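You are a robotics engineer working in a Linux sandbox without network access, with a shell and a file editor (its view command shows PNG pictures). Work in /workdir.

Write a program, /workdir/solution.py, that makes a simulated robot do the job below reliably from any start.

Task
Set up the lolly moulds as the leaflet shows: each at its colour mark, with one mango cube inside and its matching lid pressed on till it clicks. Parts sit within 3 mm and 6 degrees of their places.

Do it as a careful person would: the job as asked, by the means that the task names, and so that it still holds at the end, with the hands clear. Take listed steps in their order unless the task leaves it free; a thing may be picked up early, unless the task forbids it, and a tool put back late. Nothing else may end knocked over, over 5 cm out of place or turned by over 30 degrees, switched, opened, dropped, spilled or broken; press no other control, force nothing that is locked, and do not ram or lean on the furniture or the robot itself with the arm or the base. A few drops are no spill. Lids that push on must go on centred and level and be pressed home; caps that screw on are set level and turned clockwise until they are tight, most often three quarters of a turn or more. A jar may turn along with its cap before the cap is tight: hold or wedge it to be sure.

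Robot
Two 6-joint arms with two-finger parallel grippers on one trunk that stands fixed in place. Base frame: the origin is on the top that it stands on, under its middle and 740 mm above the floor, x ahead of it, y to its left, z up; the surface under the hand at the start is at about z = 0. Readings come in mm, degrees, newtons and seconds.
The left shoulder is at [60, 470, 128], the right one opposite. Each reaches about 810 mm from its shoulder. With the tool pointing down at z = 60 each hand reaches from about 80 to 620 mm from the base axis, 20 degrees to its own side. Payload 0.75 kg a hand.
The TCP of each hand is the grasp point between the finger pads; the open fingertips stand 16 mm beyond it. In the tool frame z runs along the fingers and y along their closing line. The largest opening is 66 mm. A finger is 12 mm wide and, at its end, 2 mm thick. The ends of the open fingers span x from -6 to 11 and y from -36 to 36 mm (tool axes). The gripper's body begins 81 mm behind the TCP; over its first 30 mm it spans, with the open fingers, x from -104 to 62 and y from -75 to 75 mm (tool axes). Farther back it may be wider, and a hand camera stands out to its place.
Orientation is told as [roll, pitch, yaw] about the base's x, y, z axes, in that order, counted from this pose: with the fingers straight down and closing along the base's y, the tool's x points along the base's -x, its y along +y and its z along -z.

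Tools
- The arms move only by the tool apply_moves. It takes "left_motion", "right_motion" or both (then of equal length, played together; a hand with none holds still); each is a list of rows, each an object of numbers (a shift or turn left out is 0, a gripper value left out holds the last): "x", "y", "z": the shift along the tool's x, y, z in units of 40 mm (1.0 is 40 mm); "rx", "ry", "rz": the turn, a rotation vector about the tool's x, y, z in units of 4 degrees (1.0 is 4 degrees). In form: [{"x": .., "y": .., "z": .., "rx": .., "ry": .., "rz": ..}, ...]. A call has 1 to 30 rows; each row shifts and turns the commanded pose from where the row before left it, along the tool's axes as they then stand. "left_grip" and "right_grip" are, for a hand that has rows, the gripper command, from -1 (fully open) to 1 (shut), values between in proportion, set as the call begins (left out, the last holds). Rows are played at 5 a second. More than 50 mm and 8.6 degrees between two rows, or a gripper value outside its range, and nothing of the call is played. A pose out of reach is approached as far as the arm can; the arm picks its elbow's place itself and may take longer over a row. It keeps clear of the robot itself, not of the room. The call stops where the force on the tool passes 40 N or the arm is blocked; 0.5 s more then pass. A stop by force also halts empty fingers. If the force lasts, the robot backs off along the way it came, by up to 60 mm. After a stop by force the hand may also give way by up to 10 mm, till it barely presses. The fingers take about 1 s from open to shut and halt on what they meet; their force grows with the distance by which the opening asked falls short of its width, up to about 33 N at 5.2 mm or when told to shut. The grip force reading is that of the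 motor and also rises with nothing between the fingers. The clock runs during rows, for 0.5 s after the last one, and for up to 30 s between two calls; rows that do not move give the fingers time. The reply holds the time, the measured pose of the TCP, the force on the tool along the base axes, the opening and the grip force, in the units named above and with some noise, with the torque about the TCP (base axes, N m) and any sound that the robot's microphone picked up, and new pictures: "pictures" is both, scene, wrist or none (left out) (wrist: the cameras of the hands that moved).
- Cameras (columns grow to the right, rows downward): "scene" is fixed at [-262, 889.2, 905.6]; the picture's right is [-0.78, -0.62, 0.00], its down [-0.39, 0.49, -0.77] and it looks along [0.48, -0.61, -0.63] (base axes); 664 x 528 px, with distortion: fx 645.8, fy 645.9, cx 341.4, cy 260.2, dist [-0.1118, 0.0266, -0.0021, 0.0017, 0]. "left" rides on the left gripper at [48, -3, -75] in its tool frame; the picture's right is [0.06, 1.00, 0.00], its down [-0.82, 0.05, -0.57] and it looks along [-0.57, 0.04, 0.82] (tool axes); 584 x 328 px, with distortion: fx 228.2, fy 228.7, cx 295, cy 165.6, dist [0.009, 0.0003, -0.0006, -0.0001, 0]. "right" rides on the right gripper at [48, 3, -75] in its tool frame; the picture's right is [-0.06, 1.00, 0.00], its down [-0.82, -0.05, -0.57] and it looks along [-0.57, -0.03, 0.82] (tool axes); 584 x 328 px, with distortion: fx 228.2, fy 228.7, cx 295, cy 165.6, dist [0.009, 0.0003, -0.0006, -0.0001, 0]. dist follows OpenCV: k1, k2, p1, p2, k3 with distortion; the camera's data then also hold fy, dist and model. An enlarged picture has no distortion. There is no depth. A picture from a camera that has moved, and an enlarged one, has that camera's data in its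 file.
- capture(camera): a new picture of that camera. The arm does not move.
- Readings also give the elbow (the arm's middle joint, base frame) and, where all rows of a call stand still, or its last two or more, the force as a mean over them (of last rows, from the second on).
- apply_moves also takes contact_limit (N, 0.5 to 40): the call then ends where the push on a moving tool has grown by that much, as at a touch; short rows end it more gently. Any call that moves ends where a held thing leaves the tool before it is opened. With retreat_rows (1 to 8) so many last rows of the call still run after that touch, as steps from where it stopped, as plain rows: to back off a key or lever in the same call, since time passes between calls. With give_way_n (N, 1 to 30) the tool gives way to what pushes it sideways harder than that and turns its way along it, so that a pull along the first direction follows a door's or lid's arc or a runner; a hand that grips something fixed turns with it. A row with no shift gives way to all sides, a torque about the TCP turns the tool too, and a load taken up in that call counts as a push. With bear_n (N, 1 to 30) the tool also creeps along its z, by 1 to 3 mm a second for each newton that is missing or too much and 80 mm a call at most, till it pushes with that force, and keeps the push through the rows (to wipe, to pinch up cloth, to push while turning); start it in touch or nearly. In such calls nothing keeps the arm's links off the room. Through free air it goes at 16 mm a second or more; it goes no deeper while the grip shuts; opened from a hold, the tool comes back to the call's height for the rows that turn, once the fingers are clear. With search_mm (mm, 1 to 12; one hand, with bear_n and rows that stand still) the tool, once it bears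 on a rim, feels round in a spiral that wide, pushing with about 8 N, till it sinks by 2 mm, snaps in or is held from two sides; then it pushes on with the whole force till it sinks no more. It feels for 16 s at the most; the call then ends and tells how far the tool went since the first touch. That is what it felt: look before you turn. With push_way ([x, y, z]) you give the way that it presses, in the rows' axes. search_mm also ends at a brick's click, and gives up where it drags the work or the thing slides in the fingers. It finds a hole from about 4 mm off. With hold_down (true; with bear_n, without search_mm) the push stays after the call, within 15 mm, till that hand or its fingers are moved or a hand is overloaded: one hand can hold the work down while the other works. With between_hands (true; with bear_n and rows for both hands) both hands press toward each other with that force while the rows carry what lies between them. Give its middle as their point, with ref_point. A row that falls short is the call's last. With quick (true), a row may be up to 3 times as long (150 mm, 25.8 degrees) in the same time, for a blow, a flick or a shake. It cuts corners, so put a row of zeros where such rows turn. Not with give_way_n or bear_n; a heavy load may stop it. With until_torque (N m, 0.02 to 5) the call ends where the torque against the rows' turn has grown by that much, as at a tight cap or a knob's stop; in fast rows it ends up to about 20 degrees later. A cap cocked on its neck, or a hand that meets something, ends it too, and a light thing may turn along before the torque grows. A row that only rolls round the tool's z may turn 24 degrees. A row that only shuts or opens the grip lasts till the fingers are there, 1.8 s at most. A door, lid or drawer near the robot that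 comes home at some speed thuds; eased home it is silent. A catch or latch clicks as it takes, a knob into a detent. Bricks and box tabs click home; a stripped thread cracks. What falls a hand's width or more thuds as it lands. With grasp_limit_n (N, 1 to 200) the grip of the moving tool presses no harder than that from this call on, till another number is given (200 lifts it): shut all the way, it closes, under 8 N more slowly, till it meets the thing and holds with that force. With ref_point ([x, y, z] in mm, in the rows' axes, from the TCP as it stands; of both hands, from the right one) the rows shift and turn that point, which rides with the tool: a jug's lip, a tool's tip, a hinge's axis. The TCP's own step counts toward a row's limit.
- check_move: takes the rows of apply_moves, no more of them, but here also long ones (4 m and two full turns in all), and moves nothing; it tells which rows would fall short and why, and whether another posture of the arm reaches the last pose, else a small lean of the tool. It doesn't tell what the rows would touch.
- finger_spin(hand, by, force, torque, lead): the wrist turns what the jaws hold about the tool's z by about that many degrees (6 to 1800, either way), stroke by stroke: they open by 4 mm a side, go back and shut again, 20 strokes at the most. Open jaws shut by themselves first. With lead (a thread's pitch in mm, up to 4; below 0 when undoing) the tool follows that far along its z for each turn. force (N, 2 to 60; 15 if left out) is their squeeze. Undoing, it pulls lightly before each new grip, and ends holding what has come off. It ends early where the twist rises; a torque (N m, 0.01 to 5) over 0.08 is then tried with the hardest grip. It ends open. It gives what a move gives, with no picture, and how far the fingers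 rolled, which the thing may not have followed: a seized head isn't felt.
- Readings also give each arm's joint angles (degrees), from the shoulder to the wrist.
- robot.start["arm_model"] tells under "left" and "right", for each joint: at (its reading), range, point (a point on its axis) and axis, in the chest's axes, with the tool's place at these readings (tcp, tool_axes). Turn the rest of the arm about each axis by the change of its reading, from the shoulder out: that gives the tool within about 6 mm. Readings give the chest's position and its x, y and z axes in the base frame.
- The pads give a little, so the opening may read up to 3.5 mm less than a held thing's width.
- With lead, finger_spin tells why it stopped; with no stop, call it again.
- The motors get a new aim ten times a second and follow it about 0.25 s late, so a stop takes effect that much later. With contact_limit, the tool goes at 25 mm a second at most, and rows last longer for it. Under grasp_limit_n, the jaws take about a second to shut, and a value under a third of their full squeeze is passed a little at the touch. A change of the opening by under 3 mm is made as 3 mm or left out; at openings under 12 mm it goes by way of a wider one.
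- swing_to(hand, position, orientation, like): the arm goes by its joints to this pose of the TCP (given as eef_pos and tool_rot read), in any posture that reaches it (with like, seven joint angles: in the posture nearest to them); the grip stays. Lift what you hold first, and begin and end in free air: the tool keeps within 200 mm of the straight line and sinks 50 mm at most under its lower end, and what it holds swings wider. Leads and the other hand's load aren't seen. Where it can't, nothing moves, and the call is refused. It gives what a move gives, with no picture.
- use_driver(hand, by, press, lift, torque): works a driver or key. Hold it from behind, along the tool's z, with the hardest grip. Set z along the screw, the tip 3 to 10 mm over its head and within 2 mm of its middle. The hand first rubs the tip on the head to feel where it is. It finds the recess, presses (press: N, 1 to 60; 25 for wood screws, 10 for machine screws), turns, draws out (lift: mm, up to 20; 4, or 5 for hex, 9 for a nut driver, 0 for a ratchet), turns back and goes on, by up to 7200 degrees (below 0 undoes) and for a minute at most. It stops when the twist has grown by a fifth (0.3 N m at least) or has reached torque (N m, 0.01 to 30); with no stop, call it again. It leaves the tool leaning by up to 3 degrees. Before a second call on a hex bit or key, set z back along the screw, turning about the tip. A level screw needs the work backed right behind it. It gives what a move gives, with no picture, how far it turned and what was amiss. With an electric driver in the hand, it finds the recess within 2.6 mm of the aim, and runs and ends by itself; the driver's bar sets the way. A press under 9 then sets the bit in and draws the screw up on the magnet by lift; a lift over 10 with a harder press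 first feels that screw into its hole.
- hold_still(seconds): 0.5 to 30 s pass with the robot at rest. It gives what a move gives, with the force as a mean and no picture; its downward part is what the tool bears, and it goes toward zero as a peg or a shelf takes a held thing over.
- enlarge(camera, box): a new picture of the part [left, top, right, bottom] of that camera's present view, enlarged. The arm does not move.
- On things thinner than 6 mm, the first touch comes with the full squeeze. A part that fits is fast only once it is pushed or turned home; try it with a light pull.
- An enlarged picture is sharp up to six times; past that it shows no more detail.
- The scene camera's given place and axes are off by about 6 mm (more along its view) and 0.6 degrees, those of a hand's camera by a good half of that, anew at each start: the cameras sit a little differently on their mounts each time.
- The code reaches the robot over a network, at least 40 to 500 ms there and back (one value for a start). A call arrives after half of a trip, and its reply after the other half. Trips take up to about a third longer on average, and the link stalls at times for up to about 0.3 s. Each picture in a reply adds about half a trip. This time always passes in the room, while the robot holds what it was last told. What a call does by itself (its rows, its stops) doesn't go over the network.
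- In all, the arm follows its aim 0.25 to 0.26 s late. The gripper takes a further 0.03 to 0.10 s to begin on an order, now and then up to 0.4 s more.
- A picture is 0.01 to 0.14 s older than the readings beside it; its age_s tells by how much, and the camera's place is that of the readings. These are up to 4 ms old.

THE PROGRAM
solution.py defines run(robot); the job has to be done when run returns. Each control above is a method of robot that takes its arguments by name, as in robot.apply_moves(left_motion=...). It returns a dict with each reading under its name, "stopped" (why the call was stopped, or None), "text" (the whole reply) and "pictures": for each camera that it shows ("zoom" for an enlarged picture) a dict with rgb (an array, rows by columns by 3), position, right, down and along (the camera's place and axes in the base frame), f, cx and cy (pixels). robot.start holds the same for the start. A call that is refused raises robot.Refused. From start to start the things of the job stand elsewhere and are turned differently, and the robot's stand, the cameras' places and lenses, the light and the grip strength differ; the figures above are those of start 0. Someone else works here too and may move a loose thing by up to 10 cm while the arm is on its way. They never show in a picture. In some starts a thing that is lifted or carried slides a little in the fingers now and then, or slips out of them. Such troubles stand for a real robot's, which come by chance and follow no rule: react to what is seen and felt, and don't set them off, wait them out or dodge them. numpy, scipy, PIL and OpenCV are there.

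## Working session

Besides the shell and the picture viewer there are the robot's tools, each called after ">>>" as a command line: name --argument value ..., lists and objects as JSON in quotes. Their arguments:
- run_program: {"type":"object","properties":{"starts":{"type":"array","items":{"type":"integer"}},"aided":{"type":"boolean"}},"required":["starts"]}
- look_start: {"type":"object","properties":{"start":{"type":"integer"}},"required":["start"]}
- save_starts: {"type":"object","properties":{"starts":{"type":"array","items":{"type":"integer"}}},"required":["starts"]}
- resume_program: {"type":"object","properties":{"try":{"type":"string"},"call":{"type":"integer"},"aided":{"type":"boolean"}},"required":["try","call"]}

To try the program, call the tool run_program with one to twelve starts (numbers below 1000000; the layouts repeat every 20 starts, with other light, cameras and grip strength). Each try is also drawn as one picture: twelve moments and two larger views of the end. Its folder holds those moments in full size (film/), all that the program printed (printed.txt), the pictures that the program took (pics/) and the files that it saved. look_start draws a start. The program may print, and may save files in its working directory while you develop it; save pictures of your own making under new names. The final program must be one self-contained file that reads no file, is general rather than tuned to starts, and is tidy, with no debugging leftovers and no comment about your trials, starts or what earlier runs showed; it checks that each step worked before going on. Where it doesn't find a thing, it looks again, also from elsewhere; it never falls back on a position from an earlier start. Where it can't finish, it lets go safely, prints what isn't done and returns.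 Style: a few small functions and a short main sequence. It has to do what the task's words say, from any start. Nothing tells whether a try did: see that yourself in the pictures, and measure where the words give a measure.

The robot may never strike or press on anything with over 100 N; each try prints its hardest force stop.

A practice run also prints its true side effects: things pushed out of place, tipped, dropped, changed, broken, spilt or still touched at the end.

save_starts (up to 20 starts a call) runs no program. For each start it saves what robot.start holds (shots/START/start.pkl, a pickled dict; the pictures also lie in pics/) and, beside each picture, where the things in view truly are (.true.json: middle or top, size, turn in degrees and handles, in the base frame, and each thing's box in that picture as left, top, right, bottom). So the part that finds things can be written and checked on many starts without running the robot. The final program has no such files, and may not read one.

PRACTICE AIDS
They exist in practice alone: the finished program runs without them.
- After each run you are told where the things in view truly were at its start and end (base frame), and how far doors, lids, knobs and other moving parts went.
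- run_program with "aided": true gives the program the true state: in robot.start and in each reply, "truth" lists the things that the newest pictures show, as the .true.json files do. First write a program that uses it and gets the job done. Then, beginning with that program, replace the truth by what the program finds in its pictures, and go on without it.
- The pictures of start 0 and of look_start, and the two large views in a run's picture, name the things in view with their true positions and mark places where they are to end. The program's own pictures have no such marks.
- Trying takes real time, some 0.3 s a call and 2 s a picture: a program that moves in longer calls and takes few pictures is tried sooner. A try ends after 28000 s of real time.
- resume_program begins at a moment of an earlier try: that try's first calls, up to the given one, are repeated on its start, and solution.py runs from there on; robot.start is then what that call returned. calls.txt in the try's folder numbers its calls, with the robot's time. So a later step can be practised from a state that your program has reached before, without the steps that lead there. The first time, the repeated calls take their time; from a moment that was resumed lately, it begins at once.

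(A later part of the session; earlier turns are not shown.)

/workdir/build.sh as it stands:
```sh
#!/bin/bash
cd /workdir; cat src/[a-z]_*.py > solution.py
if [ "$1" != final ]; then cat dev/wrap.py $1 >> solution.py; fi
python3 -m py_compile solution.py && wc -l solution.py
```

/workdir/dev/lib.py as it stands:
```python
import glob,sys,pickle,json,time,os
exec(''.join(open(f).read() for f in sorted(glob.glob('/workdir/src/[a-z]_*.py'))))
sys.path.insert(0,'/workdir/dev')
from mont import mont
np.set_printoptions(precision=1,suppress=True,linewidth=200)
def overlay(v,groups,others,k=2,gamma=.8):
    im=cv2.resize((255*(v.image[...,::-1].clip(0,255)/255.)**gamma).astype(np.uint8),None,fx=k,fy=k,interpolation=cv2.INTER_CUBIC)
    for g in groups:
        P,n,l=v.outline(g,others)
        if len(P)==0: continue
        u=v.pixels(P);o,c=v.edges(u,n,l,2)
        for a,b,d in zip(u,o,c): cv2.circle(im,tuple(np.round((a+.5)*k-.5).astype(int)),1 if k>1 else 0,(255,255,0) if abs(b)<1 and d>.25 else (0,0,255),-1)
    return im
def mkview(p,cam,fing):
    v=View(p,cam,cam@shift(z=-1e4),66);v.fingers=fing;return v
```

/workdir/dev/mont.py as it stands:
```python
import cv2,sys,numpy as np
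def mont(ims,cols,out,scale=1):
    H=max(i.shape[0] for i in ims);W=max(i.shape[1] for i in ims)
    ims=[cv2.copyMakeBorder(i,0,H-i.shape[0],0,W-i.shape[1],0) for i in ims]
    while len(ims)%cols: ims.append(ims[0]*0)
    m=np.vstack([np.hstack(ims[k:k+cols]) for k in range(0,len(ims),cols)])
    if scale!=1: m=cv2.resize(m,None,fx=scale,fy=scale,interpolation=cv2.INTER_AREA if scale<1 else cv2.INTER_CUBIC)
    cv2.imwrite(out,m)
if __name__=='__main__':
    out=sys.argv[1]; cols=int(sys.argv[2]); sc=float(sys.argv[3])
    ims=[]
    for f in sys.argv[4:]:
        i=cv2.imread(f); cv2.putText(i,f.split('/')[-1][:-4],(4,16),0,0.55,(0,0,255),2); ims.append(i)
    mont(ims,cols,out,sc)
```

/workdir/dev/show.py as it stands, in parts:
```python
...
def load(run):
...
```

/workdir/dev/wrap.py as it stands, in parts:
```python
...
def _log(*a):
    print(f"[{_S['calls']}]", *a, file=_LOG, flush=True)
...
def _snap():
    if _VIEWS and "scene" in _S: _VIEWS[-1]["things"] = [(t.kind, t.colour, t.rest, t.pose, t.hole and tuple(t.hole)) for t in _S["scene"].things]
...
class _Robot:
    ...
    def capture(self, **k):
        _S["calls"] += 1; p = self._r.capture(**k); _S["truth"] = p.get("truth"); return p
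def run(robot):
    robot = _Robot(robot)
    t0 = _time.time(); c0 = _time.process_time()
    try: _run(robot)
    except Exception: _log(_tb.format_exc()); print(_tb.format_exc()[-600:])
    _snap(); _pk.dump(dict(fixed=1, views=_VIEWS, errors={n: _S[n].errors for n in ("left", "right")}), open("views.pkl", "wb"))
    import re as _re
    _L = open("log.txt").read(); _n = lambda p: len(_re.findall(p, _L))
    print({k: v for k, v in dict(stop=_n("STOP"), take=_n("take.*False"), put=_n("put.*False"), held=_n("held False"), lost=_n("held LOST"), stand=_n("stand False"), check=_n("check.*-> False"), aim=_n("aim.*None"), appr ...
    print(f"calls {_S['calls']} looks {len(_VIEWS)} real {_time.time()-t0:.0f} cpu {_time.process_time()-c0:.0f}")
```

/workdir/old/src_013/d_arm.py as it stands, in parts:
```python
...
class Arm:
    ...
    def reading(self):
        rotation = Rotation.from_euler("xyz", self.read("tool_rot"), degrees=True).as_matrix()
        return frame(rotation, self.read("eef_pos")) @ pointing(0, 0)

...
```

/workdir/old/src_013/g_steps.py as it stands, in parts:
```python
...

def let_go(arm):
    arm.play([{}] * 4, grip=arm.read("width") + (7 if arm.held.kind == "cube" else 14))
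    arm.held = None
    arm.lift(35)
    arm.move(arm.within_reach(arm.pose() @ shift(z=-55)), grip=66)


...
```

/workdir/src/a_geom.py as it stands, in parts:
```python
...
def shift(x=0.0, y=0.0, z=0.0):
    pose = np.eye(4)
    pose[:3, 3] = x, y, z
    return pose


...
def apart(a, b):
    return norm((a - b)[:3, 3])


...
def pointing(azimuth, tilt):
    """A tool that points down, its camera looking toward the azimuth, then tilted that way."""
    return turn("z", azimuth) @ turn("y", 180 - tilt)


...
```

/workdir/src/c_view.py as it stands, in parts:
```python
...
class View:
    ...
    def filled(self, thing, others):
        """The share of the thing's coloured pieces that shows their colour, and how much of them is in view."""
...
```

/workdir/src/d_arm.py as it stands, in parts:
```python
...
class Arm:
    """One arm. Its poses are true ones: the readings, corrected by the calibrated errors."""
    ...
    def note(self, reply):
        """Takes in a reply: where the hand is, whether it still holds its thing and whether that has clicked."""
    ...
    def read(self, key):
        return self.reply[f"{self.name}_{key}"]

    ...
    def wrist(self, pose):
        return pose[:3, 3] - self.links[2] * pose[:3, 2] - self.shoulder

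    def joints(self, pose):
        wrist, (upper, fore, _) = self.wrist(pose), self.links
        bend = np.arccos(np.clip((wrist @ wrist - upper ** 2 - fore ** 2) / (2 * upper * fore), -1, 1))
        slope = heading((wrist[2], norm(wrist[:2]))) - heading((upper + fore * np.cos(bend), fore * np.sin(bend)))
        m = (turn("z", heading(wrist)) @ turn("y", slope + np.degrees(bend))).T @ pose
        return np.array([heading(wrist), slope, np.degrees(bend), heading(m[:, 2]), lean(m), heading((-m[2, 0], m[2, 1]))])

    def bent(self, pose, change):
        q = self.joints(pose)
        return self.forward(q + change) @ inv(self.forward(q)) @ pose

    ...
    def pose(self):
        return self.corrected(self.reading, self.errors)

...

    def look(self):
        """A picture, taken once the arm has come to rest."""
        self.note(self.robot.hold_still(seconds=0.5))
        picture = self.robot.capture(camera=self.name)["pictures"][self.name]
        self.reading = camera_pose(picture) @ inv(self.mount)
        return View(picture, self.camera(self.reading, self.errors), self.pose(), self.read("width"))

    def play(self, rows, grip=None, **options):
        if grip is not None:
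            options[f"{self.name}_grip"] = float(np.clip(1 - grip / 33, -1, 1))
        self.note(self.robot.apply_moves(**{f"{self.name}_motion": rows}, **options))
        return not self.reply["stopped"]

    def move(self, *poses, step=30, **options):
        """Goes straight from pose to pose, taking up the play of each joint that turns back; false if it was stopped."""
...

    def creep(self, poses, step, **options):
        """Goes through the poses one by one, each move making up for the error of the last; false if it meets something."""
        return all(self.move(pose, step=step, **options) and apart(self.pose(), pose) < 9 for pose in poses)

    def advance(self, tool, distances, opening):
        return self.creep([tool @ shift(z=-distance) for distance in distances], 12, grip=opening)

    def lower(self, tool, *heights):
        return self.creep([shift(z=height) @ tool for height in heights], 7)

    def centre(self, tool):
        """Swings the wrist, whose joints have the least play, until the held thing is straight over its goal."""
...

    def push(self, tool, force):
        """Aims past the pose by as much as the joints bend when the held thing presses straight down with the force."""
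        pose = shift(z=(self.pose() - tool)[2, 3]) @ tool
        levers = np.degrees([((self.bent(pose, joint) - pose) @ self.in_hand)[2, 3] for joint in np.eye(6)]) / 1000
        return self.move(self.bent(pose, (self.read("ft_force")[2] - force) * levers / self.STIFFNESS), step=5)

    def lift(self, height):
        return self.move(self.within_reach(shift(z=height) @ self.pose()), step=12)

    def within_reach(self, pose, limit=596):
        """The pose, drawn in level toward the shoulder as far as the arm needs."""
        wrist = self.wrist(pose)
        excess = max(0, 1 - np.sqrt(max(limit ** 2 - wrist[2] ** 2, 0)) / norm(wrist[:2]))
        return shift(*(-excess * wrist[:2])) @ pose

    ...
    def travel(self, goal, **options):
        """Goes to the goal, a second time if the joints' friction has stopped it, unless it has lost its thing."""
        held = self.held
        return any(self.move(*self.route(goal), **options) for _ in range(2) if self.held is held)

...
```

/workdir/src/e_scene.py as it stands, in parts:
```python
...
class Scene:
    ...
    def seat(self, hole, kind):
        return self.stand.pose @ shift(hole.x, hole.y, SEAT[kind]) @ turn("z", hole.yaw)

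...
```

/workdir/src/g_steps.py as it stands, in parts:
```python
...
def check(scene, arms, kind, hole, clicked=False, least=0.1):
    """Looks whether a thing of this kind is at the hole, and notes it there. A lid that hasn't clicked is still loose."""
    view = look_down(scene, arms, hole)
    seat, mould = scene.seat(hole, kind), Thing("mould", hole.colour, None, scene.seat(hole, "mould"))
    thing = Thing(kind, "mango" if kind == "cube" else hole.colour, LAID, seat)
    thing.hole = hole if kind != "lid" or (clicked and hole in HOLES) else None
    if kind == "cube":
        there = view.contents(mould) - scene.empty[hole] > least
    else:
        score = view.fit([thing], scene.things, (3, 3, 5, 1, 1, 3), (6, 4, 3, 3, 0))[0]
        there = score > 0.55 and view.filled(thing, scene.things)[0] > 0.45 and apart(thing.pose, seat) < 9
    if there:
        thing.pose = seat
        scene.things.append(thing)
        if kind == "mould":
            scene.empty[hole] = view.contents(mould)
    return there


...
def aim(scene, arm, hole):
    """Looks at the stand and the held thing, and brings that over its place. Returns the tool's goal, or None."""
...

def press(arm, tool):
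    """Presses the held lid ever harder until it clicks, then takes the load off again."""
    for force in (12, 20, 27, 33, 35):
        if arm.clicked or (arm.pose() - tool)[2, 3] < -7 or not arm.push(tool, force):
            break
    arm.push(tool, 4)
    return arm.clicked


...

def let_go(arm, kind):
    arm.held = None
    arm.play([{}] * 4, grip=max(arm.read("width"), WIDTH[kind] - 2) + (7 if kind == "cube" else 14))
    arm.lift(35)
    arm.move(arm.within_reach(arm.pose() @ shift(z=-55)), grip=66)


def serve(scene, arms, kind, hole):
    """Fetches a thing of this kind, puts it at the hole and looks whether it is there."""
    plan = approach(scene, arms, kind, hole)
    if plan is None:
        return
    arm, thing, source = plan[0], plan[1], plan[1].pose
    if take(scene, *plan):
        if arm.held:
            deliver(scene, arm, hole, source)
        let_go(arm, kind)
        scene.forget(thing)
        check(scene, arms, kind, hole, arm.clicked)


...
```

```bash
cd /workdir && cat > /tmp/tau.py <<'EOF'
exec(open('/workdir/dev/lib.py').read())
import re
class R: start=pickle.load(open('/workdir/shots/0/start.pkl','rb'))
A={n[0]:Arm(R,n) for n in('left','right')}
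def tau(a,pose,F):
    w=lambda p:a.wrist(p)
    return np.array([np.degrees(w(a.bent(pose,j*.1))-w(pose))@F/100 for j in np.eye(6)[:3]])
for run in ('014_start31','014_start33','014_start20','014_start39','014_start27'):
  T={'l':[],'r':[]}
  for l in open(f'/workdir/runs/{run}/log.txt'):
    m=re.match(r'\[(\d+)\]\s+(\w) n(\d+) <\[(.*?)\] az(\S+) t(\S+)> F\[(.*?)\]',l)
    if m:
        t=float(m[6])
        if t>2 and t<5: continue
        p=shift(*map(float,m[4].split()))@pointing(float(m[5]),t)
        if 14<t<16 or 29<t<33: continue
        x=tau(A[m[2]],p,np.array(m[7].split(),float));T[m[2]].append(x)
        if run=='014_start31' and 94<=int(m[1])<=106: print(m[1],x,A[m[2]].joints(p))
  for a in T:
    x=np.array(T[a]);print(run,a,len(x))
    for j in range(3): print('   ',np.percentile(x[:,j],[2,10,20,30,40,50,60,70,80,90,98]).round(2).tolist())
EOF
python3 /tmp/tau.py
```

```text
94 [-0.9 -1.5  0.8] [-61.2  49.9  26.6  -0.1 102.5   5.7]
97 [0.2 2.2 0.6] [-61.2  27.7  59.9  -0.1  82.3   0.8]
100 [-0.2 -1.8 -1.2] [-58.8  55.5  39.3  13.5  29.2 -16.1]
102 [0.4 4.2 1.9] [-58.4  58.   38.2  11.8  30.6 -14.5]
103 [1.  3.5 0.2] [-61.2  49.7  26.5   0.2 102.8  -9.1]
106 [ 0.2 -0.4 -0.9] [-59.   55.3  39.6  13.3  30.  -16. ]
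014_start31 l 217
    [-0.61, -0.38, -0.26, -0.19, -0.11, -0.03, 0.04, 0.14, 0.28, 0.4, 0.73]
    [-1.95, -1.56, -1.33, -1.21, -1.1, -0.89, -0.43, 1.4, 2.67, 3.64, 3.97]
    [-1.54, -1.38, -1.21, -1.07, -0.91, -0.5, 0.22, 0.94, 1.36, 1.71, 1.92]
014_start31 r 154
    [-0.79, -0.38, -0.27, -0.16, -0.1, -0.01, 0.04, 0.14, 0.2, 0.3, 0.55]
    [-2.19, -1.8, -1.4, -1.25, -1.13, -0.99, -0.42, 1.11, 1.88, 2.64, 3.3]
    [-1.54, -1.37, -1.27, -1.14, -0.98, -0.7, 0.57, 1.0, 1.36, 1.53, 1.75]
014_start33 l 192
    [-0.67, -0.36, -0.21, -0.14, -0.05, -0.01, 0.04, 0.1, 0.17, 0.28, 0.55]
    [-1.9, -1.63, -1.48, -1.35, -1.2, -0.99, -0.84, -0.26, 2.38, 3.17, 3.83]
    [-1.66, -1.51, -1.42, -1.29, -1.15, -0.93, 0.33, 1.1, 1.38, 1.72, 1.94]
014_start33 r 478
    [-0.46, -0.27, -0.16, -0.09, -0.03, 0.01, 0.07, 0.13, 0.21, 0.33, 0.56]
    [-2.06, -1.66, -1.39, -1.2, -1.02, -0.7, 1.15, 2.08, 2.45, 2.79, 3.2]
    [-1.74, -1.51, -1.4, -1.31, -1.23, -1.09, -0.57, 0.88, 1.53, 1.74, 1.93]
014_start20 l 258
    [-0.53, -0.37, -0.25, -0.16, -0.09, -0.03, 0.03, 0.11, 0.2, 0.31, 0.56]
    [-2.19, -1.68, -1.48, -1.31, -1.15, -1.02, -0.83, 1.51, 2.46, 3.06, 3.49]
    [-1.82, -1.58, -1.49, -1.41, -1.31, -1.18, -0.82, 0.35, 1.58, 1.78, 1.96]
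014_start20 r 129
    [-0.72, -0.42, -0.28, -0.21, -0.1, -0.04, 0.01, 0.09, 0.16, 0.25, 0.73]
    [-2.25, -1.8, -1.48, -1.27, -1.17, -0.9, -0.05, 1.95, 2.54, 3.35, 3.8]
    [-1.89, -1.54, -1.41, -1.31, -1.14, -0.74, 0.08, 0.98, 1.52, 1.76, 2.01]
014_start39 l 192
    [-0.53, -0.35, -0.25, -0.16, -0.1, -0.06, 0.01, 0.08, 0.17, 0.28, 0.56]
    [-8.1, -1.76, -1.45, -1.22, -1.11, -0.93, -0.68, 0.08, 2.03, 2.95, 3.62]
    [-6.79, -1.53, -1.37, -1.28, -1.14, -0.82, -0.14, 0.96, 1.37, 1.7, 1.94]
014_start39 r 19
    [-1.19, -0.32, -0.23, -0.19, -0.11, -0.1, 0.02, 0.07, 0.13, 0.27, 1.84]
    [-1.17, -1.03, -0.76, -0.43, 0.94, 1.26, 1.32, 1.5, 1.7, 2.43, 2.66]
    [-1.22, -1.13, -0.99, -0.9, -0.73, -0.34, 0.61, 0.94, 1.27, 1.49, 1.66]
014_start27 l 206
    [-0.58, -0.32, -0.24, -0.13, -0.08, -0.01, 0.07, 0.13, 0.2, 0.3, 0.67]
    [-1.9, -1.7, -1.45, -1.31, -1.17, -1.05, -0.83, 1.33, 2.51, 3.13, 3.81]
    [-1.52, -1.32, -1.24, -1.15, -1.05, -0.85, -0.47, 0.63, 1.18, 1.53, 1.75]
014_start27 r 99
    [-0.75, -0.28, -0.19, -0.11, -0.05, -0.0, 0.07, 0.11, 0.28, 0.38, 0.83]
    [-2.16, -1.7, -1.49, -1.31, -1.23, -1.04, -0.28, 1.48, 2.25, 3.03, 3.88]
    [-1.69, -1.53, -1.42, -1.3, -1.2, -0.97, -0.49, 0.33, 1.1, 1.54, 1.84]
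```

```bash
cd /workdir && cp -r src old/src_014 && python3 - <<'EOF'
import re
def sub(f,a,b):
    s=open(f).read(); assert s.count(a)==1,(f,a,s.count(a)); open(f,'w').write(s.replace(a,b))
f='src/d_arm.py'
sub(f,'''    def look(self):
        """A picture, taken once the arm has come to rest."""
        self.note(self.robot.hold_still(seconds=0.5))
''','''    def above(self, pose):
        return (self.pose() - pose)[2, 3]

    def settle(self):
        self.note(self.robot.hold_still(seconds=0.5))

    def look(self):
        self.settle()
''')
sub(f,'''    def creep(self, poses, step, **options):
        """Goes through the poses one by one, each move making up for the error of the last; false if it meets something."""
        return all(self.move(pose, step=step, **options) and apart(self.pose(), pose) < 9 for pose in poses)

    def advance(self, tool, distances, opening):
        return self.creep([tool @ shift(z=-distance) for distance in distances], 12, grip=opening)

    def lower(self, tool, *heights):
        return self.creep([shift(z=height) @ tool for height in heights], 7)
''','''    def creep(self, tool, way, distances, **options):
        """Nears the pose along the way, each move making up for the error of the last; false if it meets something."""
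        return all(self.move(shift(*(-distance * way)) @ tool, **options) and (tool - self.pose())[:3, 3] @ way < distance + 9
                   for distance in distances)

    def advance(self, tool, distances, opening):
        return self.creep(tool, tool[:3, 2], distances, step=12, grip=opening)

    def lower(self, tool, *heights):
        return self.creep(tool, np.array([0, 0, -1]), heights, step=7)
''')
sub(f,'''        pose = shift(z=(self.pose() - tool)[2, 3]) @ tool
''','''        pose = shift(z=self.above(tool)) @ tool
''')
sub(f,'''    def push(self, tool, force):''','''    def feel(self, force):
        """Bears down lightly and feels round until the held thing sinks into its seat."""
        self.play([{}] * 3, bear_n=force, search_mm=5, push_way=(-self.reading[2, :3]).tolist())

    def push(self, tool, force):''')
f='src/g_steps.py'
sub(f,'view.filled(thing, scene.things)[0] > 0.45 and apart','view.filled(thing, scene.things)[0] > 0.15 and apart')
s=open(f).read()
a=s.index('def press(arm');b=s.index('def serve(')
s=s[:a]+'''def drop(arm, tool):
    """Lets the held cube go in the mould's mouth. The fingers shut again, lest they wedge there and lift the mould."""
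    for _ in range(3):
        if abs(arm.above(tool)) > 3:
            arm.lower(tool, 0)
    arm.play([{}] * 4, grip=arm.read("width") + 7)
    arm.play([{}] * 5, grip=4)
    return not arm.held


def press(arm, tool):
    """Centres the held lid by touch and presses it ever harder until it clicks, then takes the load off again."""
    arm.feel(10)
    centred = arm.pose()
    for force in (12, 20, 27, 33, 35):
        if arm.clicked or not arm.held or arm.above(tool) < -7 or not arm.push(centred, force):
            break
    arm.push(centred, 4)
    return arm.clicked


def put(arm, tool, hole):
    """Lowers the held thing to its place, where a lid is pressed home; false if it didn't get there."""
    kind = arm.held.kind
    outside, inside = {"mould": ((62, 55, 49), (39, 26, 13, 2)), "cube": ((15, 7), ()), "lid": ((38, 26, 17, 10), (5,))}[kind]
    arm.settle()
    if not arm.lower(tool, *outside):
        return False
    arm.centre(tool)
    if not (arm.lower(tool, *inside) and arm.held):
        return False
    if kind == "cube":
        return drop(arm, tool)
    return kind == "mould" or hole not in HOLES or arm.clicked or press(arm, tool)


def deliver(scene, arm, hole, source):
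    """Puts the held thing at the hole or, failing that, back. A lid that doesn't click stays lying on its mould."""
    kind = arm.held.kind
    for _ in range(4):
        tool = aim(scene, arm, hole) if arm.held else None
        if tool is None:
            break
        if put(arm, tool, hole) or (kind == "lid" and arm.above(tool) < 12):
            return
        arm.lift(RISE[kind] - arm.above(tool))
    if arm.held and arm.travel(shift(z=55) @ source @ inv(arm.in_hand)):
        arm.lower(source @ inv(arm.in_hand), 46, 38, 26, 14, 2)


def let_go(arm):
    if arm.held:
        arm.held = None
        arm.play([{}] * 4, grip=arm.read("width") + 14)
    arm.lift(35)
    arm.move(arm.within_reach(arm.pose() @ shift(z=-55)), grip=66)


'''+s[b:]
s=s.replace('let_go(arm, kind)','let_go(arm)')
open(f,'w').write(s)
EOF
cat > dev/ab.py <<'EOF'
_feel = Arm.feel
def _feelw(self, force):
    _S["ab"] = 1 - _S.get("ab", int(self.shoulder[1] * 7 + self.errors[0] * 1000) % 2)
    return _feel(self, (10, 25)[_S["ab"]])
Arm.feel = _feelw
EOF
python3 - <<'EOF'
s=open('/workdir/dev/wrap.py').read()
s=s.replace('''    _snap(); _pk.dump(dict(fixed=1, views=_VIEWS, errors={n: _S[n].errors for n in ("left", "right")}), open("views.pkl", "wb"))''','''    try: _snap(); _pk.dump(dict(fixed=1, views=_VIEWS, errors={n: _S[n].errors for n in ("left", "right")}), open("views.pkl", "wb"))
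    except Exception as e: print("pickle", e)''')
s=s.replace('''_S["truth"] = p.get("truth"); return p''','''_S["truth"] = p.get("truth")
        for t in _S["truth"] or []:
            if t["name"] == "lolly stand" and (t["centre"][:2], t["yaw"]) != _S.get("st"): _S["st"] = (t["centre"][:2], t["yaw"]); _log("TRUE stand", *_S["st"])
        return p''')
open('/workdir/dev/wrap.py','w').write(s)
EOF
./build.sh dev/ab.py
```

```text
1087 solution.py
```

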